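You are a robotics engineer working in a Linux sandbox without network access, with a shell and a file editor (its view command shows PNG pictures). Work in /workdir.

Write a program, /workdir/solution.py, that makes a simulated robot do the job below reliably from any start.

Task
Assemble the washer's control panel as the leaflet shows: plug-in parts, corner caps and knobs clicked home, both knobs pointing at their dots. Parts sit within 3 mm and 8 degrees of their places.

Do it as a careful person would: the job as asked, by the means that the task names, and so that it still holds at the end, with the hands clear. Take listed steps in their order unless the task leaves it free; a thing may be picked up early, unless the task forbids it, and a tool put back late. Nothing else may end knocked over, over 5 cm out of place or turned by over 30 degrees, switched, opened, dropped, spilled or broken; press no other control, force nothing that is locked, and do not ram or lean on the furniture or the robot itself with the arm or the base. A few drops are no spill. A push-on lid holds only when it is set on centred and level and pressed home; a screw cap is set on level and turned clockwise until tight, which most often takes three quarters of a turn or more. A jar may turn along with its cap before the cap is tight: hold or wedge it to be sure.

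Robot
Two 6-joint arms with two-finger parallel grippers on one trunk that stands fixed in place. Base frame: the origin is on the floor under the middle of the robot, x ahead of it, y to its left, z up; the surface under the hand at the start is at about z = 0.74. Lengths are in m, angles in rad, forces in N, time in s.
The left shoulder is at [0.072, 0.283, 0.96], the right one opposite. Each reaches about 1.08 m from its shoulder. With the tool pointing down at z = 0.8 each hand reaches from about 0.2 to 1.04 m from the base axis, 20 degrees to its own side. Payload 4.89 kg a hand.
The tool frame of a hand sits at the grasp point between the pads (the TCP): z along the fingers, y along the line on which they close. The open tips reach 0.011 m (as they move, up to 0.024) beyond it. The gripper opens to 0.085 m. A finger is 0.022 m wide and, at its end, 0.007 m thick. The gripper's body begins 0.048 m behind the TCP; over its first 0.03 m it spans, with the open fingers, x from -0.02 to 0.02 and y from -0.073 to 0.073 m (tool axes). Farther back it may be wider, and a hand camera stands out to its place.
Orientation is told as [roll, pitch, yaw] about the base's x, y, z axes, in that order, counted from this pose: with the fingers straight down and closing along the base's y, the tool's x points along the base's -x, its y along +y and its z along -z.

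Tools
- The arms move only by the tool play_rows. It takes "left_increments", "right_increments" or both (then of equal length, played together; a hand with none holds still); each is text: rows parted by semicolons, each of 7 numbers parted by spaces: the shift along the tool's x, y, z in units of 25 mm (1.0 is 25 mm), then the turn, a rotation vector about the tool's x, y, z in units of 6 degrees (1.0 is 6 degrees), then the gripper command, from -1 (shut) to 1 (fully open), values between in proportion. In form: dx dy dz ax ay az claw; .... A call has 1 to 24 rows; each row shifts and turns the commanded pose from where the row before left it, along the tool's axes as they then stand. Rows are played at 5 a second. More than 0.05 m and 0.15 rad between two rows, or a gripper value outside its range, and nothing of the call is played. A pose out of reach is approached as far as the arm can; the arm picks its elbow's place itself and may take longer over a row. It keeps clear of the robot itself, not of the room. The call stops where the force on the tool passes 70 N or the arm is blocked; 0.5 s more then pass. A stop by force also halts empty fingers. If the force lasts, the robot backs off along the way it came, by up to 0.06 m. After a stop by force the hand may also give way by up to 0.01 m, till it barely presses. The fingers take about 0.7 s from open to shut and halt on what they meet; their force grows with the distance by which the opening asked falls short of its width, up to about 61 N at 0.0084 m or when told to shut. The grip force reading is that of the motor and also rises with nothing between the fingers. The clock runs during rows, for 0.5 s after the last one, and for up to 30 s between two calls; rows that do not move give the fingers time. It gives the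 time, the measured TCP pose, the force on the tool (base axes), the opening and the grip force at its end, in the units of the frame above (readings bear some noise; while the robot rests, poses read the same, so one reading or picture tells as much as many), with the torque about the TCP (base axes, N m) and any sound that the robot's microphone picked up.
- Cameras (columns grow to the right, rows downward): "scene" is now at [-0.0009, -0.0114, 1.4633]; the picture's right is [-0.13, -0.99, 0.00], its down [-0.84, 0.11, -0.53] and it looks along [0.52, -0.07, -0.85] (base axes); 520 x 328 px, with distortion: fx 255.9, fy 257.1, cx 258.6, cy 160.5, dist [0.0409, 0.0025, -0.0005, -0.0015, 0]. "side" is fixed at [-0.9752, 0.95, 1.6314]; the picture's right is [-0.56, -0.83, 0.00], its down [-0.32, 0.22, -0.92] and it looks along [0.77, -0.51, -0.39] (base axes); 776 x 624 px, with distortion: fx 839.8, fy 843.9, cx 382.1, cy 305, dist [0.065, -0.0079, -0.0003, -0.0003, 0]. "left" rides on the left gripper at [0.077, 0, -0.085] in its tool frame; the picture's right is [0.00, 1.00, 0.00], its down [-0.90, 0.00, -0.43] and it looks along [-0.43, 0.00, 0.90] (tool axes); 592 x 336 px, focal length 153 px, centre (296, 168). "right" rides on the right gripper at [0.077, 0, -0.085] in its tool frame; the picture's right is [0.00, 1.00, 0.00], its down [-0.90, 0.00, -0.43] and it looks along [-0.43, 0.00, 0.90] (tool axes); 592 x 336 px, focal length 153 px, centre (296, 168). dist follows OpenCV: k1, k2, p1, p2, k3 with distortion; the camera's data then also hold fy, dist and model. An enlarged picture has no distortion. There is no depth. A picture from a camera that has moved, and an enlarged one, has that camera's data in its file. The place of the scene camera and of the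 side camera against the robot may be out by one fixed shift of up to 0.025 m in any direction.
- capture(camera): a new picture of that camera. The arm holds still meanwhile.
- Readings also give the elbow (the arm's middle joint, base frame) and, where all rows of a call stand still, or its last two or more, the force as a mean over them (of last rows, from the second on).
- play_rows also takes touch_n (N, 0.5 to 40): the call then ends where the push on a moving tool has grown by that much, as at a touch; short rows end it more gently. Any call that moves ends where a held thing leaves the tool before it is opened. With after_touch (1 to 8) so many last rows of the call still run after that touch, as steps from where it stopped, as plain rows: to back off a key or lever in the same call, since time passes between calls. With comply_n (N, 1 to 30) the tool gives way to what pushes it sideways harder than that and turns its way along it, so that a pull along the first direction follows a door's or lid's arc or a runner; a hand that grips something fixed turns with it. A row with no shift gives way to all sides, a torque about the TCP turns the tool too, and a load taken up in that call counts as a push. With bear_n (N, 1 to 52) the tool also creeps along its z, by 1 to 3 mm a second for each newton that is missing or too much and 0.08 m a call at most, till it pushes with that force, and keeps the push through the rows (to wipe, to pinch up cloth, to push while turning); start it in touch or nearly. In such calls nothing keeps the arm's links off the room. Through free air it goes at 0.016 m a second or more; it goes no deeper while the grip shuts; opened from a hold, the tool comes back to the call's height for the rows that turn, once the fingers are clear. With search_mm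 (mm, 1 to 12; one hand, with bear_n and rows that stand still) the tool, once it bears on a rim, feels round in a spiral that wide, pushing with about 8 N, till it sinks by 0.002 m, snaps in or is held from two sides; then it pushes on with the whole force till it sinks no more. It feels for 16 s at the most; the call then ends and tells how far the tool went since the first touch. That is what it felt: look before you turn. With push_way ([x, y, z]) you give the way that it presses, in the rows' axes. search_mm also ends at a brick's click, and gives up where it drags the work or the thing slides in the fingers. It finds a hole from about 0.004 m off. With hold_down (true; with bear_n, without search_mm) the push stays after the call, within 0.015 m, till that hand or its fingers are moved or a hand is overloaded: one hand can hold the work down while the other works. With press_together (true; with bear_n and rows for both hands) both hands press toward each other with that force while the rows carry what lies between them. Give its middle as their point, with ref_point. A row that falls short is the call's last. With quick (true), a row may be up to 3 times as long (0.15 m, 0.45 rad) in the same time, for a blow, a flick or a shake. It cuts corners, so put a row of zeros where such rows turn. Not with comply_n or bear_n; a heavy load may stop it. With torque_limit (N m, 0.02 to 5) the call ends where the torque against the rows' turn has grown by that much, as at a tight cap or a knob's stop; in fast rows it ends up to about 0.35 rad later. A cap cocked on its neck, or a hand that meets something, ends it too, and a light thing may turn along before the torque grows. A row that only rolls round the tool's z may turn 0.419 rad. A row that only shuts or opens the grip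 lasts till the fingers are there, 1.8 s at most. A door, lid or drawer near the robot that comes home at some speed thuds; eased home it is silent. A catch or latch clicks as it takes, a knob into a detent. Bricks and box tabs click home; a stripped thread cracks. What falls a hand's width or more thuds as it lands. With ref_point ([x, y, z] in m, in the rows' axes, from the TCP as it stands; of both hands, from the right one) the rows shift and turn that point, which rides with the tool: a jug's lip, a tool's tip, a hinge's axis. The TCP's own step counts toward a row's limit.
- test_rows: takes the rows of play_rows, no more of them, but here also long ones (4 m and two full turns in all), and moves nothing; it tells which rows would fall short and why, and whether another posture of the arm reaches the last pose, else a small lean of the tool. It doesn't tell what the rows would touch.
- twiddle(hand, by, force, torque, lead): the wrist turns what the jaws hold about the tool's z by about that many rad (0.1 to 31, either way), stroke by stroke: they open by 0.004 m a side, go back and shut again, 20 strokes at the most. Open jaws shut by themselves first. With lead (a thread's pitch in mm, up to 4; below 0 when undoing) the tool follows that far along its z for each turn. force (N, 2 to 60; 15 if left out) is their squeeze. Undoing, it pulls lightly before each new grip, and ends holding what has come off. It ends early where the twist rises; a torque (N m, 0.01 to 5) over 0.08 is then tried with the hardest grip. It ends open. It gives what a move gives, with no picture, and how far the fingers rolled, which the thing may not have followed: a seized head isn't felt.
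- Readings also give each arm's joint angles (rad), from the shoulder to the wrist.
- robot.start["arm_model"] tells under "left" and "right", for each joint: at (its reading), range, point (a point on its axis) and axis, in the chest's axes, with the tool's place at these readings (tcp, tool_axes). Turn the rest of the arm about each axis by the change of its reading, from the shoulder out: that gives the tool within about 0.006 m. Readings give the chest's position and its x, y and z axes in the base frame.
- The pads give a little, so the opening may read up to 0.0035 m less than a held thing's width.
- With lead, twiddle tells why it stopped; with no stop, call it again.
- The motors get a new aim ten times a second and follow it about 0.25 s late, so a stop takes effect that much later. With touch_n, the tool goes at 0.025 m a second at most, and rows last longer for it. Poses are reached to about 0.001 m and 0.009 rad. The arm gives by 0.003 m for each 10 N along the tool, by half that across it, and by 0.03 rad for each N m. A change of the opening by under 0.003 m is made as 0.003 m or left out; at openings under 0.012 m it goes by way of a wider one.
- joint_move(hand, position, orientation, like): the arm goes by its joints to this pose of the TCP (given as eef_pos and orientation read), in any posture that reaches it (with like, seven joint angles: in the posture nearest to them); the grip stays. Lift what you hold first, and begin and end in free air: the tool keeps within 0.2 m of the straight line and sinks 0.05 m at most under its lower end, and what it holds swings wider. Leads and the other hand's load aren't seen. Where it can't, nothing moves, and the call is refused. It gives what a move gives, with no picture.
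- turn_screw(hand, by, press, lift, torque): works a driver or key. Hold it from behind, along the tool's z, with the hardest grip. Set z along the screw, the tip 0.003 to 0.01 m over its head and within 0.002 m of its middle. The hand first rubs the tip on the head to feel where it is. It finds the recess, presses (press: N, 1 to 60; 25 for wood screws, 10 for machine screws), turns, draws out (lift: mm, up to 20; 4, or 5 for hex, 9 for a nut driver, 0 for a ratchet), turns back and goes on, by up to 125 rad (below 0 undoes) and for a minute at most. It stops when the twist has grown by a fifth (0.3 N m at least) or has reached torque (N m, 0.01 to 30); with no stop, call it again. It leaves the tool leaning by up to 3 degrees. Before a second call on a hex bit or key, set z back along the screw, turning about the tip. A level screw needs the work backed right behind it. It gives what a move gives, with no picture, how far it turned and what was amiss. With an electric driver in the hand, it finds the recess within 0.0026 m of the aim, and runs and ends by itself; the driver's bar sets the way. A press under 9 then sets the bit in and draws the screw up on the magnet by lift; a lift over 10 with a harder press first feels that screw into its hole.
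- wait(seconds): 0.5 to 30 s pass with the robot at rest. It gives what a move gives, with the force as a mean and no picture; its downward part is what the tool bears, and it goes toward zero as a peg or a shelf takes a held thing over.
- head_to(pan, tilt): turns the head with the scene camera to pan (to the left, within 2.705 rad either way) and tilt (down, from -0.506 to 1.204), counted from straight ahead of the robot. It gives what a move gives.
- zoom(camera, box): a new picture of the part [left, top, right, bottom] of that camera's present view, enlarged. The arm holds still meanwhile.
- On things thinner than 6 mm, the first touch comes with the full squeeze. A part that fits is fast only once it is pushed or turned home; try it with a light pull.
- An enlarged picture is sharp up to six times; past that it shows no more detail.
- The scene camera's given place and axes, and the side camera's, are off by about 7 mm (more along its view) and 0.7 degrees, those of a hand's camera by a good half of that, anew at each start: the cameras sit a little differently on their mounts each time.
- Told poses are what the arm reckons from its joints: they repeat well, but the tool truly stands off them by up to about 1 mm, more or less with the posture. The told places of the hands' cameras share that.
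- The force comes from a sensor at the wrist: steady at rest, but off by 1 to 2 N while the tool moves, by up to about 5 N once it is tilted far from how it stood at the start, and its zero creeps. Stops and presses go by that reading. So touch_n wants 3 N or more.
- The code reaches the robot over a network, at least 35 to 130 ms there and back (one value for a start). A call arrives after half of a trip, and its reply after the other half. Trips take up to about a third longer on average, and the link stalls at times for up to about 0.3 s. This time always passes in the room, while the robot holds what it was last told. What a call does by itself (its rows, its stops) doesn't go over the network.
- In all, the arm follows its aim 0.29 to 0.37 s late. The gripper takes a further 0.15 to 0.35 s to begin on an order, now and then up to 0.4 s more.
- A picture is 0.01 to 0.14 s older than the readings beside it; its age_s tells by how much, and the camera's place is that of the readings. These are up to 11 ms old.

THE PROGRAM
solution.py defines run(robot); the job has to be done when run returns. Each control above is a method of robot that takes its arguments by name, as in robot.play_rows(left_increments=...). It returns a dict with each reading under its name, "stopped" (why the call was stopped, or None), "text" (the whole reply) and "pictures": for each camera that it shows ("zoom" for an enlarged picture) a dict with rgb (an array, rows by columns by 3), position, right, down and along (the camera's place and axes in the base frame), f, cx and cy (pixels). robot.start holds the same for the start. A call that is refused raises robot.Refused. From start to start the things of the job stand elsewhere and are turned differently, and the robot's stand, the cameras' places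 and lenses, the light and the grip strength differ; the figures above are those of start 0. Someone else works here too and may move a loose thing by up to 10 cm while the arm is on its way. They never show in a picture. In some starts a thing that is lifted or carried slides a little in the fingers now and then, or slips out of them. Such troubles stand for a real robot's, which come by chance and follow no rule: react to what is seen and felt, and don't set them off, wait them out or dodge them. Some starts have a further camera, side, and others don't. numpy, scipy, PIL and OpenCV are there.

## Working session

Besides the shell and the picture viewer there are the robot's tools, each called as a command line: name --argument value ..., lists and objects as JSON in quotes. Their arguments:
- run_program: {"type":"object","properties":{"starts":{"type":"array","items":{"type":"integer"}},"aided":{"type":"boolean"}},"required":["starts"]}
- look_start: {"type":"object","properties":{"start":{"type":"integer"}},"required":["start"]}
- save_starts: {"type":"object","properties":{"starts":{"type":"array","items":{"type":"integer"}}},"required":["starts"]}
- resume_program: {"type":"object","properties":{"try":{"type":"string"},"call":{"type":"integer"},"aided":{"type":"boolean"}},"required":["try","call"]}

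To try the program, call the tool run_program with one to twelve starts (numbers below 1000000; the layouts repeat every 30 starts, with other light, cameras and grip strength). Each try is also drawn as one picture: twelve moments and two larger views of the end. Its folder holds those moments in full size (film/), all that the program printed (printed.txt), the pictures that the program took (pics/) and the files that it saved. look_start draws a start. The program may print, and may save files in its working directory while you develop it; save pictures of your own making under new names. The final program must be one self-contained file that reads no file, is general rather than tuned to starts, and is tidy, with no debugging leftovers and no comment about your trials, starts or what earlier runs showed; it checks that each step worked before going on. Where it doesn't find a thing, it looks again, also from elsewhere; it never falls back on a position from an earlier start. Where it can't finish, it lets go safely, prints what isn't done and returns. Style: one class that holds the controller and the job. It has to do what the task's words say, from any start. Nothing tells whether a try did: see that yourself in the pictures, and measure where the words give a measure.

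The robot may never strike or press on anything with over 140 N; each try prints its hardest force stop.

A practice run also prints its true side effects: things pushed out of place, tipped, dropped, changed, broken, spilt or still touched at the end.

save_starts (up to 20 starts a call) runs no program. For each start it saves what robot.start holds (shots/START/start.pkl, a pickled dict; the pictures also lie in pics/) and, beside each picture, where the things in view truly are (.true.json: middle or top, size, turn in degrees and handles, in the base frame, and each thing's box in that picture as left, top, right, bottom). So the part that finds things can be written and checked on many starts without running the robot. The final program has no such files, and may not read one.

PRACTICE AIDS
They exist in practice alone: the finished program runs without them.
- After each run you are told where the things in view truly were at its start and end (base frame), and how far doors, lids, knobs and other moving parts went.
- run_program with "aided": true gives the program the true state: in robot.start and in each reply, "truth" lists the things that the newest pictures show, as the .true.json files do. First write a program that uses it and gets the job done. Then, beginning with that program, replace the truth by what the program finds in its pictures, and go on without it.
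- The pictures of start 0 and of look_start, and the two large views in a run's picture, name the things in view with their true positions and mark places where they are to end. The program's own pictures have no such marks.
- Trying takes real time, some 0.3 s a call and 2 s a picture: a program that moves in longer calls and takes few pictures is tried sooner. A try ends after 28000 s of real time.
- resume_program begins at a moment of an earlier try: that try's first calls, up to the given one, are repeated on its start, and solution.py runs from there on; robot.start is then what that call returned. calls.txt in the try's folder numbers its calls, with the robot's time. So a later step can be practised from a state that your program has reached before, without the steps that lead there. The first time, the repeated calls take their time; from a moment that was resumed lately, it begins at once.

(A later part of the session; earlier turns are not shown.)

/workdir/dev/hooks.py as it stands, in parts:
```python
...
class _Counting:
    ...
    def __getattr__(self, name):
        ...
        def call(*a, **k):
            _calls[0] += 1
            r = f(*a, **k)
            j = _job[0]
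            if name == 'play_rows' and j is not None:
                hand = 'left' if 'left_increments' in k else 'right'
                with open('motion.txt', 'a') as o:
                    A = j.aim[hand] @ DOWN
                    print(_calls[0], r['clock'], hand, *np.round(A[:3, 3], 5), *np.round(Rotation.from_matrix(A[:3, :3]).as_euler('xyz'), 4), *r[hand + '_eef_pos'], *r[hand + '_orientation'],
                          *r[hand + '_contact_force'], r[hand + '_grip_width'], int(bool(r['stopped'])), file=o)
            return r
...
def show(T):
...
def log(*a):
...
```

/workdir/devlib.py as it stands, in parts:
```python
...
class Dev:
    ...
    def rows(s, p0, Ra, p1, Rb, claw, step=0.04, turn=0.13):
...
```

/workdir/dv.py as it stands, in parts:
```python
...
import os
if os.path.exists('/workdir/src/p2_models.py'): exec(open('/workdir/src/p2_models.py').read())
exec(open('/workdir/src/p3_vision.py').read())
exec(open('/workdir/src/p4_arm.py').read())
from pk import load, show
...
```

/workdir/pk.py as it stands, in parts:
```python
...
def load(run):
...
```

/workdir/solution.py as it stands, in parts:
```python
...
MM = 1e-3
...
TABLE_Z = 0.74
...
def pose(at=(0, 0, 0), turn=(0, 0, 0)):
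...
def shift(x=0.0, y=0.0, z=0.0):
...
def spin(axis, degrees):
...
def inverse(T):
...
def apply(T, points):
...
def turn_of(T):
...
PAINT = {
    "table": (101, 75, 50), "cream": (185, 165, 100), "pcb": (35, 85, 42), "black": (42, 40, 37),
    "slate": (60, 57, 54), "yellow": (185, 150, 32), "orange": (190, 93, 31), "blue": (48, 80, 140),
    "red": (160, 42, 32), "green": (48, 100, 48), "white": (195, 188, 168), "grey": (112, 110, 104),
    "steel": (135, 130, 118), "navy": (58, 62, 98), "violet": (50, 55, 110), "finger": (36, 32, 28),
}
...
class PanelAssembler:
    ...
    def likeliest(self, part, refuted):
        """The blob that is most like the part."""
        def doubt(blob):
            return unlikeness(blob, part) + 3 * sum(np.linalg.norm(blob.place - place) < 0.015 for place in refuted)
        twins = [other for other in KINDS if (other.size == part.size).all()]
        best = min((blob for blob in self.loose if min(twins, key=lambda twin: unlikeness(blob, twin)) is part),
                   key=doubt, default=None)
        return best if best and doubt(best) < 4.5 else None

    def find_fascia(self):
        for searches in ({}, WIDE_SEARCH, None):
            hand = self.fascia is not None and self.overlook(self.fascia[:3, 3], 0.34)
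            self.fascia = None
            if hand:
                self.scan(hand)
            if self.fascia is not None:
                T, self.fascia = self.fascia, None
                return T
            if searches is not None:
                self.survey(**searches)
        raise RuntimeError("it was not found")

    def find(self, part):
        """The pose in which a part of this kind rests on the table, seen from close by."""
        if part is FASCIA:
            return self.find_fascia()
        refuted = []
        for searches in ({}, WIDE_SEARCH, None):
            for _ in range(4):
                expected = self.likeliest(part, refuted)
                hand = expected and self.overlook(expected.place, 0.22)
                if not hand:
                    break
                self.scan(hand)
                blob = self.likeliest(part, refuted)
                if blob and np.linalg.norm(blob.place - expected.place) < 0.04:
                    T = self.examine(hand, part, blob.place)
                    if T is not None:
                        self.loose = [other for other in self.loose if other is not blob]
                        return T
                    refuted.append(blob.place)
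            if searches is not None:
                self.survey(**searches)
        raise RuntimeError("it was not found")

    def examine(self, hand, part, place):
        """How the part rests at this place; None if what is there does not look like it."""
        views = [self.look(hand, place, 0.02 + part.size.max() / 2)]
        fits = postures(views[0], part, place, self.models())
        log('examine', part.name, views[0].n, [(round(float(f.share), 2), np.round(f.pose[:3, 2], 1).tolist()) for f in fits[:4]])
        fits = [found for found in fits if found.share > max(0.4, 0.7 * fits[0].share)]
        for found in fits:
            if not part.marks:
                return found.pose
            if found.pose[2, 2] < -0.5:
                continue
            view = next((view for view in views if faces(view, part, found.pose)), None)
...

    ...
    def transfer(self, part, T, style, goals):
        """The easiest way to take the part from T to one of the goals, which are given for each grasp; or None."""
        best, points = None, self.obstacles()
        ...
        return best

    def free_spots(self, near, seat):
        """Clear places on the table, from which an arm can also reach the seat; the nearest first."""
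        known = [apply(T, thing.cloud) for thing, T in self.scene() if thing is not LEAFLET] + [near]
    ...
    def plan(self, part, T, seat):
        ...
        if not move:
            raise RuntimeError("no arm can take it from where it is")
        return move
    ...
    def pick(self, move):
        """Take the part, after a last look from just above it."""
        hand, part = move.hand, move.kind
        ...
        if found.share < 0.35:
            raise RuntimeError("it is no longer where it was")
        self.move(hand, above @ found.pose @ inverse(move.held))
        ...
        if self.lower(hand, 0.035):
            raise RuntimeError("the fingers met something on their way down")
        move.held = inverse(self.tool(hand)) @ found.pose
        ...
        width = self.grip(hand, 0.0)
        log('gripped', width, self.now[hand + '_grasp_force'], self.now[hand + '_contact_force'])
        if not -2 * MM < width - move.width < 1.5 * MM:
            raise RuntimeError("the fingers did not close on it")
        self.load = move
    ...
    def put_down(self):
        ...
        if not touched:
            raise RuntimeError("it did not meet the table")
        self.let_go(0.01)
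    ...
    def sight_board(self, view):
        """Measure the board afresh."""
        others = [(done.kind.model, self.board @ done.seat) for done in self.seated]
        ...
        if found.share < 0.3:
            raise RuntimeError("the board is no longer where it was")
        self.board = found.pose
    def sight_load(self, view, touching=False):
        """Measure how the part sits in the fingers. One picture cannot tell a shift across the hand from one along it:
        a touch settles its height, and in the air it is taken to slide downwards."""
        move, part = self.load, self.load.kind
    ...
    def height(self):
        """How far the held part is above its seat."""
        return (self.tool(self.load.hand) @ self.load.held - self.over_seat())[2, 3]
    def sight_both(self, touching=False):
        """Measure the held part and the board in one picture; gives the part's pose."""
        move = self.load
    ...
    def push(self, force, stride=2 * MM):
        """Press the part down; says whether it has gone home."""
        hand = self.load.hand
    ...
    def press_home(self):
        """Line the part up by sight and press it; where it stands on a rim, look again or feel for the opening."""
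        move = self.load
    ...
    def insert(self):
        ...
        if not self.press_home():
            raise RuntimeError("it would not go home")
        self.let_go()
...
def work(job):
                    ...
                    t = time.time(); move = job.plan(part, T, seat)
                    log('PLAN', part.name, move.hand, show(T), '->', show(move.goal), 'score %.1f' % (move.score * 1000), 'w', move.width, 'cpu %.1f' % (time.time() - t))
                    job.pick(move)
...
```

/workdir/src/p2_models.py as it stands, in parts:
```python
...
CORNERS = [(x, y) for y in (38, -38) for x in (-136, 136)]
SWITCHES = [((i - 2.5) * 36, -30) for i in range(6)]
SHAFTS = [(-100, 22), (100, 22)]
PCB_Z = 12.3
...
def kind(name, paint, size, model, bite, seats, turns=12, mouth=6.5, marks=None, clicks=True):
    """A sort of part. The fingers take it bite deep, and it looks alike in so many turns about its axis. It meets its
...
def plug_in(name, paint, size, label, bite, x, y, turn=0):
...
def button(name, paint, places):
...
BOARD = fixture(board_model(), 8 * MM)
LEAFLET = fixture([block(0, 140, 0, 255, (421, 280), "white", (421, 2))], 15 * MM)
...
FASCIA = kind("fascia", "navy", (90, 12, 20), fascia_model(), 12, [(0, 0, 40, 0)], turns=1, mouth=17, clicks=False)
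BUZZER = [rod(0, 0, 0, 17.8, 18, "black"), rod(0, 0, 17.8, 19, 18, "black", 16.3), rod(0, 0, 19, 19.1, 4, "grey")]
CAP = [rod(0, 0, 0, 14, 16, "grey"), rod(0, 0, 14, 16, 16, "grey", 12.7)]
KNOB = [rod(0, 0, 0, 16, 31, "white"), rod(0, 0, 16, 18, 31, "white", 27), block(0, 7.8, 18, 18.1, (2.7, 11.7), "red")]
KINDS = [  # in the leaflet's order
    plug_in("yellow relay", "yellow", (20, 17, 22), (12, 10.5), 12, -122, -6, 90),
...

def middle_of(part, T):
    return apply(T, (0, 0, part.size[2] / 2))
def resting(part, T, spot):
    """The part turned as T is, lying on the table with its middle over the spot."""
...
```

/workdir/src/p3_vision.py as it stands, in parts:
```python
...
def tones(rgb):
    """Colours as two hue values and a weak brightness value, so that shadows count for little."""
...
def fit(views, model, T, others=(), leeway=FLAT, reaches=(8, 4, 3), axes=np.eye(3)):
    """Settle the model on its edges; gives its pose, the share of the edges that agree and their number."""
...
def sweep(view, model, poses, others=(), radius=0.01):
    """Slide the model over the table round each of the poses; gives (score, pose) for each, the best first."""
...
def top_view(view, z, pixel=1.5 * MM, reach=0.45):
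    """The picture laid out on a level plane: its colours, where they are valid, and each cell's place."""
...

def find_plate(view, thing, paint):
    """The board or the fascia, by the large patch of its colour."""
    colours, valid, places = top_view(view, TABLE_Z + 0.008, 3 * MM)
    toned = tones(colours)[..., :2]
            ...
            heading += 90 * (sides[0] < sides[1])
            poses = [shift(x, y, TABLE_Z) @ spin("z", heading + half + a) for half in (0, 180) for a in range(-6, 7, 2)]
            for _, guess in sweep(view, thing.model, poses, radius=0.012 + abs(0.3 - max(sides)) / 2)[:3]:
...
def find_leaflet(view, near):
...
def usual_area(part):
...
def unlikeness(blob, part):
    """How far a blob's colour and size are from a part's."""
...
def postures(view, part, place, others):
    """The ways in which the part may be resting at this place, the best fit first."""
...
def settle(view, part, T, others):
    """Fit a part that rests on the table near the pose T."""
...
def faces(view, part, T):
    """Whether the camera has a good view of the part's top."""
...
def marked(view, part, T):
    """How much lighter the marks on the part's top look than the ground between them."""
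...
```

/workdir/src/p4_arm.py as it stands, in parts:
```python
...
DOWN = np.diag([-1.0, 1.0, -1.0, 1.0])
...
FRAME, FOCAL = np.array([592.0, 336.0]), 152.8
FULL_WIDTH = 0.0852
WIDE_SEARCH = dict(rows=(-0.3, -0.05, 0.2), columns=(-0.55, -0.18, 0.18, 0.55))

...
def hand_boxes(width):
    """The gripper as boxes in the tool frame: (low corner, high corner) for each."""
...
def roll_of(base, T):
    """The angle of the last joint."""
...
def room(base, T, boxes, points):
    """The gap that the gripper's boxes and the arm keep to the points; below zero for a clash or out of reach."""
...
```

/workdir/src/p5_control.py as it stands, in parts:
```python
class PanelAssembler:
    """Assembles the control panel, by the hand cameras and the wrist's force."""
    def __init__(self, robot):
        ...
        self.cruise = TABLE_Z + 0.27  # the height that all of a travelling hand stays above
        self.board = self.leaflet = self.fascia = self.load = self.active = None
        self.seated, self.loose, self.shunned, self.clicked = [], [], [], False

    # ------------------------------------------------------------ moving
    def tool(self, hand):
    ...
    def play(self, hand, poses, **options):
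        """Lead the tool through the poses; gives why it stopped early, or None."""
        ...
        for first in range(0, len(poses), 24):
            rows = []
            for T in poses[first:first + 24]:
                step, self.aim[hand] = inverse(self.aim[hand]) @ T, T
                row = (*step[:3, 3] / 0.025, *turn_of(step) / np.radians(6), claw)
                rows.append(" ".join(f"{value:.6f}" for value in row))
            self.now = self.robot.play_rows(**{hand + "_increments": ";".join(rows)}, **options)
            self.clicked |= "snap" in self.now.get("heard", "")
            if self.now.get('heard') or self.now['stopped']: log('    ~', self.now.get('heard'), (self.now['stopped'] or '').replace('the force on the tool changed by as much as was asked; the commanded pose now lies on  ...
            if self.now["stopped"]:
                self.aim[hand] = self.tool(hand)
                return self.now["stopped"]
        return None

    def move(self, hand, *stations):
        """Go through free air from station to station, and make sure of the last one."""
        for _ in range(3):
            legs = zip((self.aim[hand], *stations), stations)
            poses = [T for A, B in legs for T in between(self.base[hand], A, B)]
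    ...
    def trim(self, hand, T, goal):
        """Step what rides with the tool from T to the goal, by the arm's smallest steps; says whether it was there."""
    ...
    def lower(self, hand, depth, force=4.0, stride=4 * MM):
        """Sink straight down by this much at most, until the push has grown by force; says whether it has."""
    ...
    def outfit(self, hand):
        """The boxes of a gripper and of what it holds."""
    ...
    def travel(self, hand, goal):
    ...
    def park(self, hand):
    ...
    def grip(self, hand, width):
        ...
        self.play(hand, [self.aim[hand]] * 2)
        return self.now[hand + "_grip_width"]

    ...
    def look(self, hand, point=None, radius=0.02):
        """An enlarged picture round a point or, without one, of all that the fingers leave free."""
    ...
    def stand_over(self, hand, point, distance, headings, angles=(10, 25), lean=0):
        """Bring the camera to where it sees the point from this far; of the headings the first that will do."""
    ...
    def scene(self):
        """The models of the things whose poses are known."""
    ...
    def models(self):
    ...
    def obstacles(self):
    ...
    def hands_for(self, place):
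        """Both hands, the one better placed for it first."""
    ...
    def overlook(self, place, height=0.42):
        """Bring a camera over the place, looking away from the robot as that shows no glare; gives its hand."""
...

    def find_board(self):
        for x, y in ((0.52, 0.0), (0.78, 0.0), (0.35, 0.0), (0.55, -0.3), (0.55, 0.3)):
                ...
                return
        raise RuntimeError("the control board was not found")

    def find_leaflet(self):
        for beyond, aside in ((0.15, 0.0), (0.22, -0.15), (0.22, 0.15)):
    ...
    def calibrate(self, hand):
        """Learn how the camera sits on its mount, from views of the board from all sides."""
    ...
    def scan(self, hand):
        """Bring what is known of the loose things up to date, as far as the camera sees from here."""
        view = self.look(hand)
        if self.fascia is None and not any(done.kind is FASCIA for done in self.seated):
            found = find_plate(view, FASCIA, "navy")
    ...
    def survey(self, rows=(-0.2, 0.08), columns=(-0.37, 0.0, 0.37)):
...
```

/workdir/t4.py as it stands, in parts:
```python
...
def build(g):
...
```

View /workdir/v/a.png

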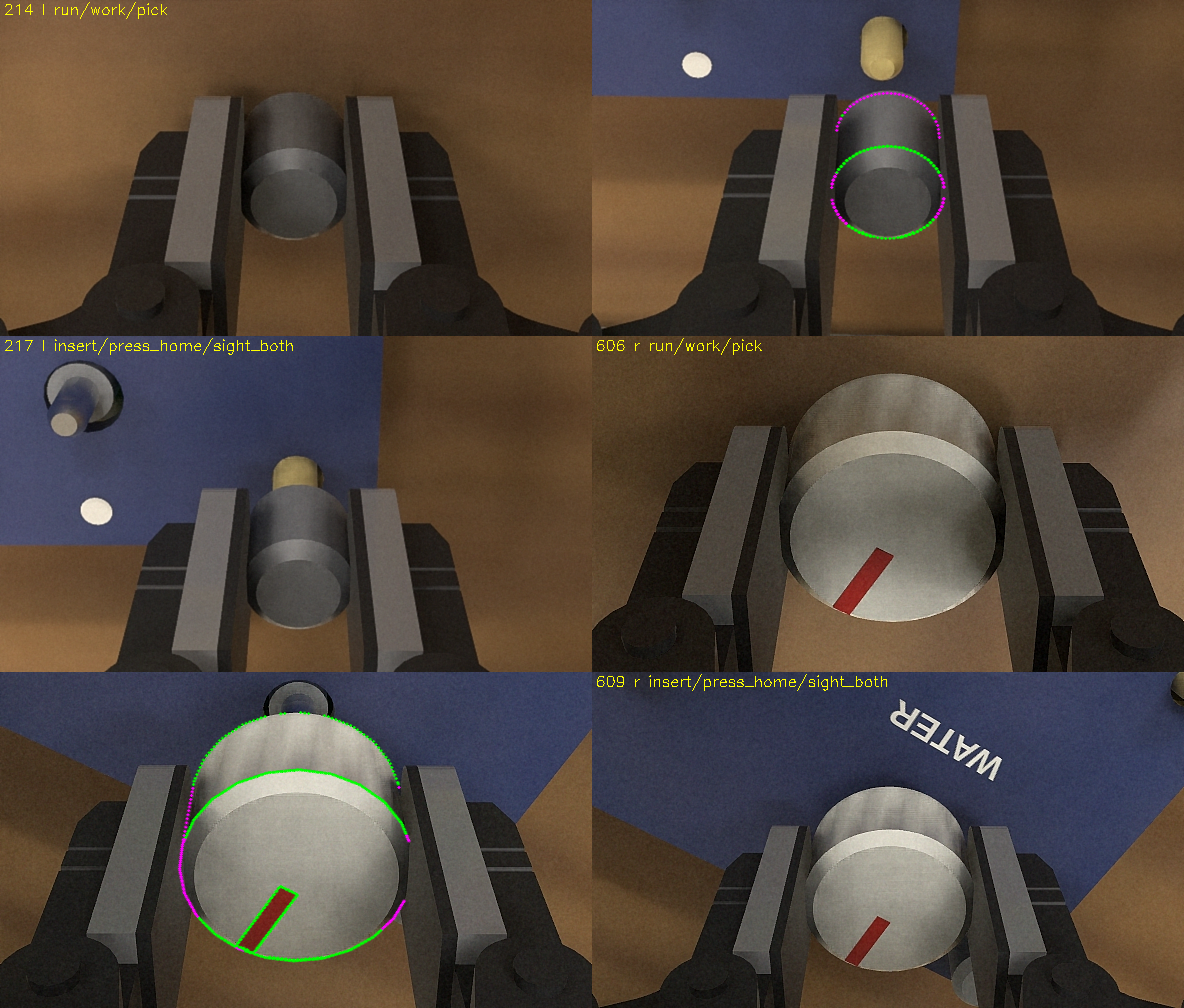

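```bash
cd /workdir && cp -r src src_bak1 && python3 - <<'E'
p='src/p2_models.py'; s=open(p).read()
old=s[s.index('KINDS = [  # in the leaflet'):s.index('def middle_of')]
new='''STEPS = [  # as the leaflet has them
    [plug_in("yellow relay", "yellow", (20, 17, 22), (12, 10.5), 12, -122, -6, 90),
     plug_in("orange relay", "orange", (20, 17, 22), (12, 10.5), 12, 62, 24),
     plug_in("blue relay", "blue", (20, 17, 22), (12, 10.5), 12, -62, 24)],
    [kind("buzzer", "black", (18, 18, 19), BUZZER, 10, [(122, -6, PCB_Z, 0)],
          marks=[((-0.5, 0.5), (-0.5, 0.5)), ((-4, 4), (-4, 4))]),
     plug_in("fuse", "red", (22, 11, 22), (13.2, 6.6), 12, 80, -4),
     plug_in("display", "black", (54, 24, 31), None, 16, 0, 28)],
    [button("red button", "red", SWITCHES[:1]),
     button("white button", "white", SWITCHES[1:5]),
     button("green button", "green", SWITCHES[5:])],
    [FASCIA],
    [kind("corner cap", "grey", (16, 16, 16), CAP, 11, [(x, y, 44, 0) for x, y in CORNERS], mouth=13)],
    [kind("knob", "white", (31, 31, 18), KNOB, 13, [(x, y, 44.2, 0) for x, y in SHAFTS], turns=1, mouth=11.3,
          marks=[((-4, 4), (5, 8, 11)), ((0,), (5, 8, 11))])],
]
KINDS = [part for step in STEPS for part in step]


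'''
s=s.replace(old,new)
open(p,'w').write(s)

p='src/p3_vision.py'; s=open(p).read()
s=s.replace('''def find_plate(view, thing, paint):
    """The board or the fascia, by the large patch of its colour."""
    colours, valid, places = top_view(view, TABLE_Z + 0.008, 3 * MM)''','''def find_plate(view, thing, paint, z=TABLE_Z):
    """The board or the fascia, with its foot at the height z, by the large patch of its colour."""
    colours, valid, places = top_view(view, z + 0.008, 3 * MM)''')
s=s.replace('''            poses = [shift(x, y, TABLE_Z) @ spin("z", heading + half + a) for half in (0, 180) for a in range(-6, 7, 2)]''','''            poses = [shift(x, y, z) @ spin("z", heading + half + a) for half in (0, 180) for a in range(-6, 7, 2)]''')
open(p,'w').write(s)

p='src/p4_arm.py'; s=open(p).read()
s=s.replace('''FULL_WIDTH = 0.0852
''','''FULL_WIDTH, SLACK = 0.0852, 0.009
''')
open(p,'w').write(s)

p='src/p5_control.py'; s=open(p).read()
s=s.replace('''        self.board = self.leaflet = self.fascia = self.load = self.active = None
        self.seated, self.loose, self.shunned, self.clicked = [], [], [], False
''','''        self.board = self.leaflet = self.fascia = None  # poses; the fascia's while it lies on the table
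        self.seated, self.loose = [], []  # the parts in their seats, and the blobs on the table
        self.active, self.load, self.clicked = "right", None, False
''')
s=s.replace('''            if self.now["stopped"]:
                self.aim[hand] = self.tool(hand)
                return self.now["stopped"]
        return None
''','''            if self.now["stopped"]:
                self.aim[hand] = self.tool(hand)
            if self.load and self.now[self.load.hand + "_grip_width"] < self.load.width / 2:
                self.load = None
                raise RuntimeError("it slipped out of the fingers")
            if self.now["stopped"]:
                return self.now["stopped"]
        return None
''')
s=s.replace('''                step, self.aim[hand] = inverse(self.aim[hand]) @ T, T
                row = (*step[:3, 3] / 0.025, *turn_of(step) / np.radians(6), claw)
                rows.append(" ".join(f"{value:.6f}" for value in row))
            self.now = self.robot.play_rows(**{hand + "_increments": ";".join(rows)}, **options)
''','''                step, aim = inverse(aim) @ T, T
                row = (*step[:3, 3] / 0.025, *turn_of(step) / np.radians(6), claw)
                rows.append(" ".join(f"{value:.6f}" for value in row))
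            self.now, self.aim[hand] = self.robot.play_rows(**{hand + "_increments": ";".join(rows)}, **options), aim
''')
s=s.replace('''            rows = []
            for T in poses''','''            rows, aim = [], self.aim[hand]
            for T in poses''')
old=s[s.index('    def find_board(self):'):s.index('    def find_leaflet(self):')]
new='''    def face(self):
        """What shows of the panel from above: the thing, its paint and its pose on the board."""
        return (BOARD, "pcb", np.eye(4)) if self.vacant(FASCIA) else (FASCIA, "navy", FASCIA.seats[0])

    def vacant(self, part):
        return [seat for seat in part.seats if all(np.abs(done.seat - seat)[:3, 3].max() > MM for done in self.seated)]

    def find_board(self):
        thing, paint, seat = self.face()
        places = [(0.52, 0.0), (0.78, 0.0), (0.35, 0.0), (0.55, -0.3), (0.55, 0.3)]
        for place in places if self.board is None else [self.board[:2, 3], *places]:
            hand = self.overlook(np.r_[place, TABLE_Z], 0.45)
            found = hand and find_plate(self.look(hand), thing, paint, TABLE_Z + seat[2, 3])
            if found and found.share > 0.4:
                self.board = found.pose @ inverse(seat)
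                return
        raise RuntimeError("the control board was not found")

'''
s=s.replace(old,new)
s=s.replace('''        if self.fascia is None and not any(done.kind is FASCIA for done in self.seated):''','''        if self.fascia is None and self.vacant(FASCIA):''')
open(p,'w').write(s)

p='dev/hooks.py'; s=open(p).read()
s=s.replace('A = j.aim[hand] @ DOWN','A = j.aim[hand] @ DOWN  # (aim before the call)')
open(p,'w').write(s)
E
cat > src/p6_job.py <<'E'

    # ------------------------------------------------------------ finding a part

    def likeliest(self, part, blobs_seen, refuted):
        """The blob that is most like the part."""
        def doubt(blob):
            return unlikeness(blob, part) + 3 * sum(np.linalg.norm(blob.place - place) < 0.015 for place in refuted)
        twins = [other for other in KINDS if (other.size == part.size).all()]
        best = min((blob for blob in blobs_seen if min(twins, key=lambda twin: unlikeness(blob, twin)) is part),
                   key=doubt, default=None)
        return best if best and doubt(best) < 4.5 else None

    def find_fascia(self):
        for searches in ({}, WIDE_SEARCH, None):
            hand = self.fascia is not None and self.overlook(self.fascia[:3, 3], 0.34)
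            self.fascia = None
            if hand:
                self.scan(hand)
            if self.fascia is not None:
                T, self.fascia = self.fascia, None
                return T
            if searches is not None:
                self.survey(**searches)
        raise RuntimeError("it was not found")

    def find(self, part):
        """The pose in which a part of this kind rests on the table, seen from close by."""
        if part is FASCIA:
            return self.find_fascia()
        refuted = []
        for searches in ({}, WIDE_SEARCH, None):
            for _ in range(5):
                expected = self.likeliest(part, self.loose, refuted)
                if not expected:
                    break
                hand = self.overlook(expected.place, 0.22)
                if hand:
                    self.scan(hand)
                    near = [blob for blob in self.loose if np.linalg.norm(blob.place - expected.place) < 0.025]
                    blob = self.likeliest(part, near, refuted)
                    T = self.examine(hand, part, blob.place) if blob else None
                    if T is not None:
                        self.loose = [other for other in self.loose if other is not blob]
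                        return T
                refuted.append(expected.place)
            if searches is not None:
                self.survey(**searches)
        raise RuntimeError("it was not found")

    def examine(self, hand, part, place):
        """How the part rests at this place; None if what is there does not look like it."""
        radius = 0.02 + part.size.max() / 2
        views = [self.look(hand, place, radius)]
        fits = postures(views[0], part, place, self.models())
        log('examine', part.name, views[0].n, [(round(float(f.share), 2), np.round(f.pose[:3, 2], 1).tolist()) for f in fits[:4]])
        fits = [found for found in fits if found.share > max(0.4, 0.7 * fits[0].share)]
        if not part.marks:
            return fits[0].pose if fits else None
        for found in (found for found in fits if found.pose[2, 2] > -0.5):
            view = next((view for view in views if faces(view, part, found.pose)), None)
            middle, heading = middle_of(part, found.pose), np.degrees(np.arctan2(*-found.pose[1::-1, 2]))
            if not view and self.stand_over(hand, middle, 0.2, heading + np.array([0, 25, -25]), angles=(33,)):
                view = self.look(hand, middle, radius)
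                views.append(view)
            if not view and found.share > 0.7:
                return found.pose
            again = view and settle(view, part, found.pose, self.models())
            if view: log('  mark', view.n, round(float(again.share), 2), round(float(marked(view, part, again.pose)), 3))  #dev
            if again and again.share > 0.35 and marked(view, part, again.pose) > 0.08:
                return again.pose
        return next((found.pose for found in fits[:3] if found.pose[2, 2] < -0.5), None)

    # ------------------------------------------------------------ planning

    def ease(self, hand, tool, width, points):
        """How well a hand can stand at this pose, opened round this width; below zero if it cannot."""
        near = points[np.linalg.norm(points - tool[:3, 3], axis=1) < 0.6]
        gap = room(self.base[hand], tool, hand_boxes(width + SLACK), near)
        if gap < 1.5 * MM:
            return -1.0
        return min(gap, 7 * MM) + (3 - abs(roll_of(self.base[hand], tool))) * 0.2 * MM

    def transfer(self, part, T, style, goals):
        """The easiest way to take the part from T to one of the goals, which are given for each grasp; or None."""
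        best, points = None, self.obstacles()
        for rank, hand in enumerate(self.hands_for(T[:3, 3])):
            for grasp in grasps(part, T):
                held = inverse(grasp.tool) @ T
                first = self.ease(hand, grasp.tool, grasp.width, points) if grasp.style == style else -1.0
                for goal, cost in goals(grasp) if first > 0 else ():
                    cost += rank * 2 * MM + grasp.width / 50
                    if best and first + min(first, 7.6 * MM) - cost <= best.score:
                        continue
                    last = self.ease(hand, goal @ inverse(held), grasp.width - 2 * MM, points)
                    score = min(first, last) + (first + last) / 2 - cost
                    if last > 0 and (not best or score > best.score):
                        best = Bag(hand=hand, kind=part, start=T, held=held, width=grasp.width, goal=goal, score=score,
                                   seat=None)
        return best

    def free_spots(self, near, seat):
        """Clear places on the table, from which an arm can also reach the seat; the nearest first."""
        known = [apply(T, thing.cloud) for thing, T in self.scene() if thing is not LEAFLET] + [near]
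        known += [blob.place for blob in self.loose
                  if any(unlikeness(blob, part) < 1.6 for part in KINDS if part.paint not in ("black", "grey"))]
        hull = cv2.convexHull(np.float32(np.vstack(known)[:, :2]))
        line = np.arange(-0.5, 0.5, 0.02)
        spots = np.array([near[:2] + (x, y) for x in line for y in line])
        spots = spots[[cv2.pointPolygonTest(hull, tuple(spot), True) > -0.01 for spot in spots]]
        clear = cKDTree(self.obstacles()[:, :2]).query(spots)[0]
        chosen = []
        for i in np.argsort(np.linalg.norm(spots - near[:2], axis=1) - 6 * np.minimum(clear, 0.07)):
            reach = [np.linalg.norm([spots[i], seat[:2]] - base[:2], axis=1) for base in self.base.values()]
            if clear[i] > 0.04 and any(0.36 < spot < 0.82 and far < 0.895 for spot, far in reach) and all(
                    np.linalg.norm(spots[i] - spot) > 0.05 for spot in chosen):
                chosen.append(spots[i])
        return chosen[:12]

    def plan(self, part, T):
        """The next move of a part: into a seat if it stands upright, else a quarter turn on the table, and where
        neither can be done from where it is, to a better place."""
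        targets, upright = [self.board @ seat for seat in self.vacant(part)], T[2, 2] > 0.5
        goals = [(target @ turn, np.linalg.norm((target - T)[:3, 3]) / 100) for target in targets for turn in part.turns]
        move = upright and self.transfer(part, T, "plumb", lambda grasp: goals)
        if move:
            move.seat = inverse(self.board) @ move.goal
            return move
        spots, points = self.free_spots(middle_of(part, T), targets[0][:3, 3]), self.obstacles()

        def on_table(grasp):
            return [(resting(part, spin("z", heading) @ grasp.after, spot), rank * 0.3 * MM)
                    for rank, spot in enumerate(spots) for heading in range(0, 360, 30)]

        def handy(goal):
            return np.linalg.norm((goal - T)[:3]) > 0.03 and any(
                grasp.style == ("plumb" if upright else "tipping")
                and self.ease(hand, grasp.tool, grasp.width, points) > 6 * MM
                for grasp in grasps(part, goal) for hand in self.base)

        move = self.transfer(part, T, "tipping", on_table)
        goals = [] if move else [(goal, cost) for goal, cost in on_table(Bag(after=T)) if handy(goal)]
        for style in ("plumb", "leaning"):
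            move = move or self.transfer(part, T, style, lambda grasp: goals)
        if not move:
            raise RuntimeError("no arm can take it from where it is")
        return move

    # ------------------------------------------------------------ picking up and putting down

    def pick(self, move):
        """Take the part, after a last look from just above it."""
        hand, part = move.hand, move.kind
        self.opening[hand] = move.width + SLACK
        above = shift(z=0.035)
        self.travel(hand, above @ move.start @ inverse(move.held))
        view = self.look(hand, middle_of(part, move.start), 0.012 + part.radius)
        found = settle(view, part, move.start, self.models())
        log('pick', view.n, round(float(found.share), 2), found.count, show(inverse(move.start) @ found.pose), self.now[hand + '_grip_width'])
        if found.share < 0.35:
            raise RuntimeError("it is no longer where it was")
        self.move(hand, above @ found.pose @ inverse(move.held))
        self.trim(hand, self.tool(hand) @ move.held, above @ found.pose)
        if self.lower(hand, 0.035):
            raise RuntimeError("the fingers met something on their way down")
        move.held = inverse(self.tool(hand)) @ found.pose
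        move.held[1, 3] -= middle_of(part, move.held)[1]
        width = self.grip(hand, 0.0)
        log('gripped', width, self.now[hand + '_grasp_force'], self.now[hand + '_contact_force'])
        if not -3.5 * MM < width - move.width < 1.5 * MM:
            raise RuntimeError("the fingers did not close on it")
        self.load = move
        if move.seat is not None:
            self.sight_load(self.look(hand, middle_of(part, found.pose), part.radius + 0.008), touching=True)

    def let_go(self, hand):
        self.load = None
        self.grip(hand, self.now[hand + "_grip_width"] + SLACK - 2 * MM)
        self.move(hand, shift(z=0.04) @ self.aim[hand])

    def put_down(self, goal):
        move, part = self.load, self.load.kind
        self.travel(move.hand, shift(z=0.025) @ goal @ inverse(move.held))
        touched = self.lower(move.hand, 0.035, 3.0)
        log('put', touched, show(inverse(goal) @ self.tool(move.hand) @ move.held), self.now[move.hand + '_grip_width'], self.now[move.hand + '_contact_force'])
        if not touched:
            raise RuntimeError("it did not meet the table")
        self.let_go(move.hand)
        self.note(part, goal)

    def note(self, part, T):
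        """Remember that the part rests at T."""
        if part is FASCIA:
            self.fascia = T
        else:
            self.loose.append(Bag(place=middle_of(part, T), cloud=apply(T, part.cloud), tone=tones(PAINT[part.paint]),
                                  area=usual_area(part)))

    # ------------------------------------------------------------ seating

    def sight_board(self, view):
        """Measure the board afresh."""
        thing, _, seat = self.face()
        others = [(other.model, T) for other, T in self.scene() if other is not thing]
        others += [(self.load.kind.model, view.tool @ self.load.held)] if self.load else []
        T = self.board @ seat
        found = fit([view], thing.model, T, others)
        if found.share < 0.45:
            guess = sweep(view, thing.model, [T @ spin("z", a) for a in range(-4, 5)], others, 0.012)[0][1]
            found = max(found, fit([view], thing.model, guess, others), key=lambda found: found.share)
        log('board', view.n, round(float(found.share), 2), found.count, show(inverse(T) @ found.pose))
        if found.share < 0.3 and found.count >= 40:
            raise RuntimeError("the board is no longer where it was")
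        if found.count >= 40:
            self.board = found.pose @ inverse(seat)

    def sight_load(self, view, touching=False):
        """Measure how the part sits in the fingers. One picture cannot tell a shift across the hand from one along it:
        a touch settles its height, and in the air it is taken to slide downwards."""
        move, part = self.load, self.load.kind
        leeway = (0.003 * touching, 0.001, 0.004 * (not touching), 0.005, 0.02, 0.03 * (len(part.turns) < 12))
        fits = [fit([view], part.model, view.tool @ shift(z=slid) @ move.held, self.models(), leeway, (14, 8, 4, 3),
                    view.tool[:3, :3]) for slid in ((0.0,) if touching else (0.0, 0.004, 0.008))]
        found = fits[0] if fits[0].share > 0.85 * max(each.share for each in fits) else max(fits, key=lambda each: each.share)
        log('load', view.n, [round(float(f.share), 2) for f in fits], found.count, show(pose((inverse(view.tool) @ found.pose - move.held)[:3, 3], turn_of(inverse(view.tool) @ found.pose @ inverse(move.held)))))
        if found.share < 0.25:
            raise RuntimeError("it has turned in the fingers")
        move.held = inverse(view.tool) @ found.pose

    def over_seat(self, height=0.0):
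        return shift(z=height) @ self.board @ self.load.seat

    def height(self):
        """How far the held part is above its seat."""
        return (self.tool(self.load.hand) @ self.load.held - self.over_seat())[2, 3]

    def sight_both(self, touching=False):
        """Measure the held part and the board in one picture; gives the part's pose."""
        move = self.load
        view = self.look(move.hand, self.over_seat(self.height() / 2)[:3, 3], move.kind.radius + 0.02)
        self.sight_load(view, touching)
        if move.kind is not FASCIA:
            self.sight_board(view)
        log('off', show(inverse(self.over_seat()) @ view.tool @ move.held))
        return view.tool @ move.held

    def push(self, force, stride=2 * MM):
        """Press the part down; says whether it has gone home."""
        hand = self.load.hand
        self.lower(hand, max(self.height(), 0.0) + 0.005 + force * 0.6 * MM, force, stride)
        log('  push', force, show(inverse(self.over_seat()) @ self.tool(hand) @ self.load.held), self.now[hand + '_contact_force'], self.now[hand + '_grip_width'])
        return self.clicked or (not self.load.kind.clicks and self.height() < 1.5 * MM)

    def press_home(self):
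        """Line the part up by sight and press it; where it stands on a rim, look again or feel for the opening."""
        move = self.load
        hand, part, hover = move.hand, move.kind, move.kind.mouth + 0.005
        self.clicked = False
        for last in (False, False, True):
            self.move(hand, self.over_seat(hover) @ inverse(move.held))
            for _ in range(4):
                if self.trim(hand, self.sight_both(), self.over_seat(hover)):
                    break
            home, first = self.push(4), self.height()
            if home or self.push(12) or self.push(20):
                return True
            if self.height() < max(first - 0.5 * MM, part.mouth - 2.5 * MM):
                break
            if self.height() > part.mouth + 0.008:
                return False
            move.held = shift(z=self.height() - part.mouth) @ move.held
            miss = np.linalg.norm((self.sight_both(touching=True) - self.over_seat())[:2, 3])
            if last or miss < 1.2 * MM:
                self.play(hand, [self.aim[hand]] * 2, bear_n=12, search_mm=3)
                log('  search', [l for l in self.now['text'].split('\n') if l.startswith('the ')], self.now[hand + '_contact_force'], show(inverse(self.over_seat()) @ self.tool(hand) @ move.held))
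                break
        return self.clicked or self.push(30) or self.push(40, 4 * MM)

    def insert(self):
        """Bring the part over its seat, press it home and see that it stays there."""
        move = self.load
        hand, part = move.hand, move.kind
        high = max(self.cruise - self.over_seat()[2, 3], part.mouth + 0.02)
        aside = 1.7 * max(self.outfit(hand)[-1, 1, 0] - 0.016, 0.0)
        self.travel(hand, self.over_seat(high) @ inverse(move.held) @ shift(-aside))
        self.sight_load(self.look(hand, middle_of(part, self.tool(hand) @ move.held), part.radius + 0.008))
        self.sight_board(self.look(hand, self.over_seat()[:3, 3], max(part.radius, 0.07)))
        if aside:
            self.move(hand, self.over_seat(high) @ inverse(move.held))
        if not self.press_home():
            raise RuntimeError("it would not go home")
        self.let_go(hand)
        self.seated.append(Bag(kind=part, seat=move.seat))
        view = self.look(hand, (self.board @ move.seat)[:3, 3], part.radius + 0.025)
        self.sight_board(view)
        found = fit([view], part.model, self.board @ move.seat, self.models()[:-1], (0.0001, 0.001, 0.005, 0.02, 0.02, 0.05))
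        log('seen', view.n, round(float(found.share), 2), show(inverse(self.board @ move.seat) @ found.pose))

    # ------------------------------------------------------------ the job

    def prepare(self):
        self.find_board()
        self.find_leaflet()
        for hand in ("right", "left"):
            self.calibrate(hand)
            log(hand, 'board', show(self.board), 'mount', show(self.mount[hand]))
        self.survey()
        log('fascia', self.fascia is not None and show(self.fascia), 'leaflet', self.leaflet is not None and show(self.leaflet))

    def advance(self, part):
        """Bring one part of this kind a move nearer to its seat."""
        T = self.find(part)
        try:
            move = self.plan(part, T)
        except RuntimeError:
            self.note(part, T)
            raise
        log('PLAN', part.name, move.hand, show(T), '->', show(move.goal), 'score %.1f' % (move.score * 1000), 'w', move.width)
        self.pick(move)
        if move.seat is None:
            self.put_down(move.goal)
        else:
            self.insert()

    def recover(self):
        """After a setback: get clear, put back what is held, and look at the board and the place afresh."""
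        hand = self.active
        place = np.r_[self.tool(hand)[:2, 3], TABLE_Z]
        if self.load:
            self.put_down(self.load.start)
        elif self.opening[hand] == 0:
            self.let_go(hand)
        self.find_board()
        hand = self.overlook(place)
        if hand:
            self.scan(hand)

    def do_step(self, step):
        """Seat all parts of one step; one that gives trouble twice waits for the others."""
        setbacks = {part.name: 0 for part in step}
        for _ in range(40):
            waiting = [part for part in step if self.vacant(part) and setbacks[part.name] < 5 + len(part.seats)]
            if not waiting:
                break
            part = min(waiting, key=lambda part: setbacks[part.name] // 2)
            try:
                self.advance(part)
            except (RuntimeError, self.robot.Refused) as trouble:
                log('TROUBLE', part.name, trouble)
                print(f"{part.name}: {trouble}")
                setbacks[part.name] += 3 if "not found" in str(trouble) else 1
                self.recover()
        return not any(self.vacant(part) for part in step)

    def withdraw(self):
        """Set down what is still held and take both hands clear."""
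        if self.load:
            hand = self.load.hand
            self.lower(hand, 0.3, 3.0)
            self.let_go(hand)
        for hand in self.base:
            self.park(hand)

    def assemble(self):
        for stage in (self.prepare_and_build, self.withdraw):
            try:
                stage()
            except (RuntimeError, self.robot.Refused) as trouble:
                log('STOP', trouble)
                print(f"Stopped: {trouble}")
        missing = [part.name for part in KINDS for _ in self.vacant(part)]
        print("Not done: " + ", ".join(missing) if missing else "The panel is assembled.")

    def prepare_and_build(self):
        self.prepare()
        all(self.do_step(step) for step in STEPS)


def run(robot):
    PanelAssembler(robot).assemble()
E
cat > build.sh <<'E'
#!/bin/bash
# build.sh: the final program; build.sh dev [devfile...]: with hooks and logs
cd /workdir
if [ $# -gt 0 ]; then shift; cat src/p[0-9]_*.py dev/hooks.py "$@" > solution.py
else cat src/p[0-9]_*.py | grep -v -E '^\s*log\(|#dev$' > solution.py; fi
python3 -c "import ast;ast.parse(open('/workdir/solution.py').read())" && wc -l solution.py
E
./build.sh dev; df -h /workdir | tail -1; du -sh runs
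```

```text
1365 solution.py
/dev/vda        252G  3.4G   78G   5% /
1.9G	runs
```

run_program --starts '[16,21,1]'

```text
start 16: the program ran to its end; ended at 963 s after 623 calls; force stops 0; side effects: none; picture: runs/017_start16/film.png
truly, at the start (base frame, m): control board middle [0.505, 0.07, 0.768], turned -91.0 degrees; power button middle [0.604, 0.011, 0.756], turned -97.0 degrees; programme button middle [0.417, -0.205, 0.756], turned 102.0 degrees; programme button middle [0.283, -0.111, 0.756], turned 51.0 degrees; programme button middle [0.604, -0.07, 0.756], turned 41.0 degrees; programme button middle [0.375, -0.204, 0.756], turned -102.0 degrees; start button middle [0.547, -0.312, 0.756], turned -55.0 degrees; panel fascia middle [0.362, 0.144, 0.75], turned -83.0 degrees; motor relay middle [0.6, 0.125, 0.748], turned -74.0 degrees; pump relay middle [0.591, 0.167, 0.748], turned 16.0 degrees; valve relay middle [0.572, 0.442, 0.748], turned 58.0 degrees; fuse carrier middle [0.247, 0.264, 0.745], turned 103.0 degrees; display module middle [0.731, 0.418, 0.752], turned -130.0 degrees; round buzzer middle [0.314, 0.449, 0.749], turned -73.0 degrees; corner cap middle [0.538, 0.308, 0.748], turned 116.0 degrees; corner cap middle [0.415, 0.346, 0.748], turned -149.0 degrees
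truly, at the end (base frame, m): control board middle [0.505, 0.07, 0.768], turned -91.0 degrees; power button middle [0.477, 0.16, 0.774], turned -99.0 degrees; programme button middle [0.475, 0.016, 0.774], turned 102.0 degrees; programme button middle [0.476, 0.125, 0.774], turned 79.0 degrees; programme button middle [0.476, 0.088, 0.774], turned 74.0 degrees; programme button middle [0.475, 0.052, 0.774], turned -45.0 degrees; start button middle [0.474, -0.02, 0.774], turned -25.0 degrees; panel fascia middle [0.365, 0.142, 0.75], turned -84.0 degrees; motor relay middle [0.53, 0.132, 0.763], turned -92.0 degrees; pump relay middle [0.529, 0.008, 0.763], turned 89.0 degrees; valve relay middle [0.501, 0.192, 0.763], turned 89.0 degrees; fuse carrier middle [0.5, -0.01, 0.763], turned 89.0 degrees; display module middle [0.533, 0.07, 0.767], turned -91.0 degrees; round buzzer middle [0.498, -0.052, 0.762], turned -165.0 degrees; corner cap middle [0.538, 0.308, 0.748], turned 116.0 degrees; corner cap middle [0.415, 0.346, 0.748], turned -149.0 degrees
white button: it slipped out of the fingers
fascia: it would not go home
fascia: it would not go home
fascia: it would not go home
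fascia: it would not go home
fascia: it slipped out of the fingers
fascia: it would not go home
Not done: fascia, corner cap, corner cap, corner cap, corner cap, knob, knob

start 21: the program ran to its end; ended at 709 s after 445 calls; force stops 0; side effects: none; picture: runs/017_start21/film.png
truly, at the start (base frame, m): control board middle [0.52, -0.05, 0.768], turned -90.0 degrees; power button middle [0.657, -0.051, 0.756], turned -86.0 degrees; programme button middle [0.41, -0.36, 0.756], turned -83.0 degrees; programme button middle [0.589, -0.39, 0.756], turned -147.0 degrees; programme button middle [0.576, -0.235, 0.756], turned -80.0 degrees; programme button middle [0.657, -0.133, 0.756], turned -70.0 degrees; start button middle [0.495, -0.45, 0.756], turned -83.0 degrees; panel fascia middle [0.342, -0.047, 0.75], turned -94.0 degrees; motor relay middle [0.619, 0.103, 0.748], turned -1.0 degrees; pump relay middle [0.544, 0.222, 0.748], turned -168.0 degrees; valve relay middle [0.477, 0.363, 0.748], turned -179.0 degrees; fuse carrier middle [0.462, 0.213, 0.745], turned -64.0 degrees; display module middle [0.645, 0.259, 0.752], turned -66.0 degrees; round buzzer middle [0.627, 0.17, 0.749], turned 114.0 degrees; corner cap middle [0.63, 0.062, 0.748], turned -118.0 degrees; corner cap middle [0.334, 0.288, 0.748], turned -81.0 degrees
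truly, at the end (base frame, m): control board middle [0.52, -0.052, 0.768], turned -90.0 degrees; power button middle [0.657, -0.051, 0.756], turned -86.0 degrees; programme button middle [0.41, -0.36, 0.756], turned -83.0 degrees; programme button middle [0.589, -0.39, 0.756], turned -147.0 degrees; programme button middle [0.576, -0.235, 0.756], turned -80.0 degrees; programme button middle [0.657, -0.133, 0.756], turned -70.0 degrees; start button middle [0.495, -0.45, 0.756], turned -83.0 degrees; panel fascia middle [0.342, -0.047, 0.75], turned -94.0 degrees; motor relay middle [0.545, 0.01, 0.763], turned -91.0 degrees; pump relay middle [0.544, -0.114, 0.763], turned -91.0 degrees; valve relay middle [0.515, 0.07, 0.763], turned -90.0 degrees; fuse carrier middle [0.516, -0.134, 0.768], turned -90.0 degrees; display module middle [0.548, -0.052, 0.767], turned -90.0 degrees; round buzzer middle [0.514, -0.174, 0.762], turned 128.0 degrees; corner cap middle [0.63, 0.062, 0.748], turned -118.0 degrees; corner cap middle [0.334, 0.288, 0.748], turned -81.0 degrees
fuse: it slipped out of the fingers
fuse: it was not found
fuse: it was not found
Not done: fuse, red button, white button, white button, white button, white button, green button, fascia, corner cap, corner cap, corner cap, corner cap, knob, knob

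start 1: the program ran to its end; ended at 455 s after 272 calls; force stops 0; side effects: none; picture: runs/017_start1/film.png
truly, at the start (base frame, m): control board middle [0.588, 0.069, 0.768], turned 71.0 degrees; power button middle [0.352, -0.154, 0.756], turned -144.0 degrees; programme button middle [0.455, 0.024, 0.756], turned -33.0 degrees; programme button middle [0.318, -0.099, 0.756], turned 77.0 degrees; programme button middle [0.547, -0.196, 0.756], turned 70.0 degrees; programme button middle [0.567, -0.266, 0.756], turned -178.0 degrees; start button middle [0.373, -0.32, 0.756], turned 146.0 degrees; panel fascia middle [0.37, 0.1, 0.75], turned -90.0 degrees; motor relay middle [0.348, 0.53, 0.748], turned 70.0 degrees; pump relay middle [0.641, 0.439, 0.748], turned -167.0 degrees; valve relay middle [0.609, 0.283, 0.748], turned 156.0 degrees; fuse carrier middle [0.49, 0.511, 0.745], turned -88.0 degrees; display module middle [0.463, 0.374, 0.752], turned 78.0 degrees; round buzzer middle [0.454, 0.284, 0.749], turned 146.0 degrees; corner cap middle [0.555, 0.258, 0.748], turned -40.0 degrees; corner cap middle [0.653, 0.271, 0.748], turned -165.0 degrees
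truly, at the end (base frame, m): control board middle [0.588, 0.069, 0.768], turned 72.0 degrees; power button middle [0.352, -0.154, 0.756], turned -144.0 degrees; programme button middle [0.455, 0.024, 0.756], turned -33.0 degrees; programme button middle [0.318, -0.099, 0.756], turned 77.0 degrees; programme button middle [0.547, -0.196, 0.756], turned 70.0 degrees; programme button middle [0.567, -0.266, 0.756], turned -178.0 degrees; start button middle [0.373, -0.32, 0.756], turned 146.0 degrees; panel fascia middle [0.37, 0.1, 0.75], turned -90.0 degrees; motor relay middle [0.554, 0.04, 0.766], turned -111.0 degrees; pump relay middle [0.585, 0.135, 0.763], turned 71.0 degrees; valve relay middle [0.555, -0.049, 0.763], turned -109.0 degrees; fuse carrier middle [0.49, 0.511, 0.745], turned -88.0 degrees; display module middle [0.463, 0.374, 0.752], turned 78.0 degrees; round buzzer middle [0.454, 0.284, 0.749], turned 146.0 degrees; corner cap middle [0.555, 0.258, 0.748], turned -40.0 degrees; corner cap middle [0.653, 0.271, 0.748], turned -165.0 degrees
blue relay: it slipped out of the fingers
blue relay: it was not found
blue relay: it was not found
Not done: blue relay, buzzer, fuse, display, red button, white button, white button, white button, white button, green button, fascia, corner cap, corner cap, corner cap, corner cap, knob, knob
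```

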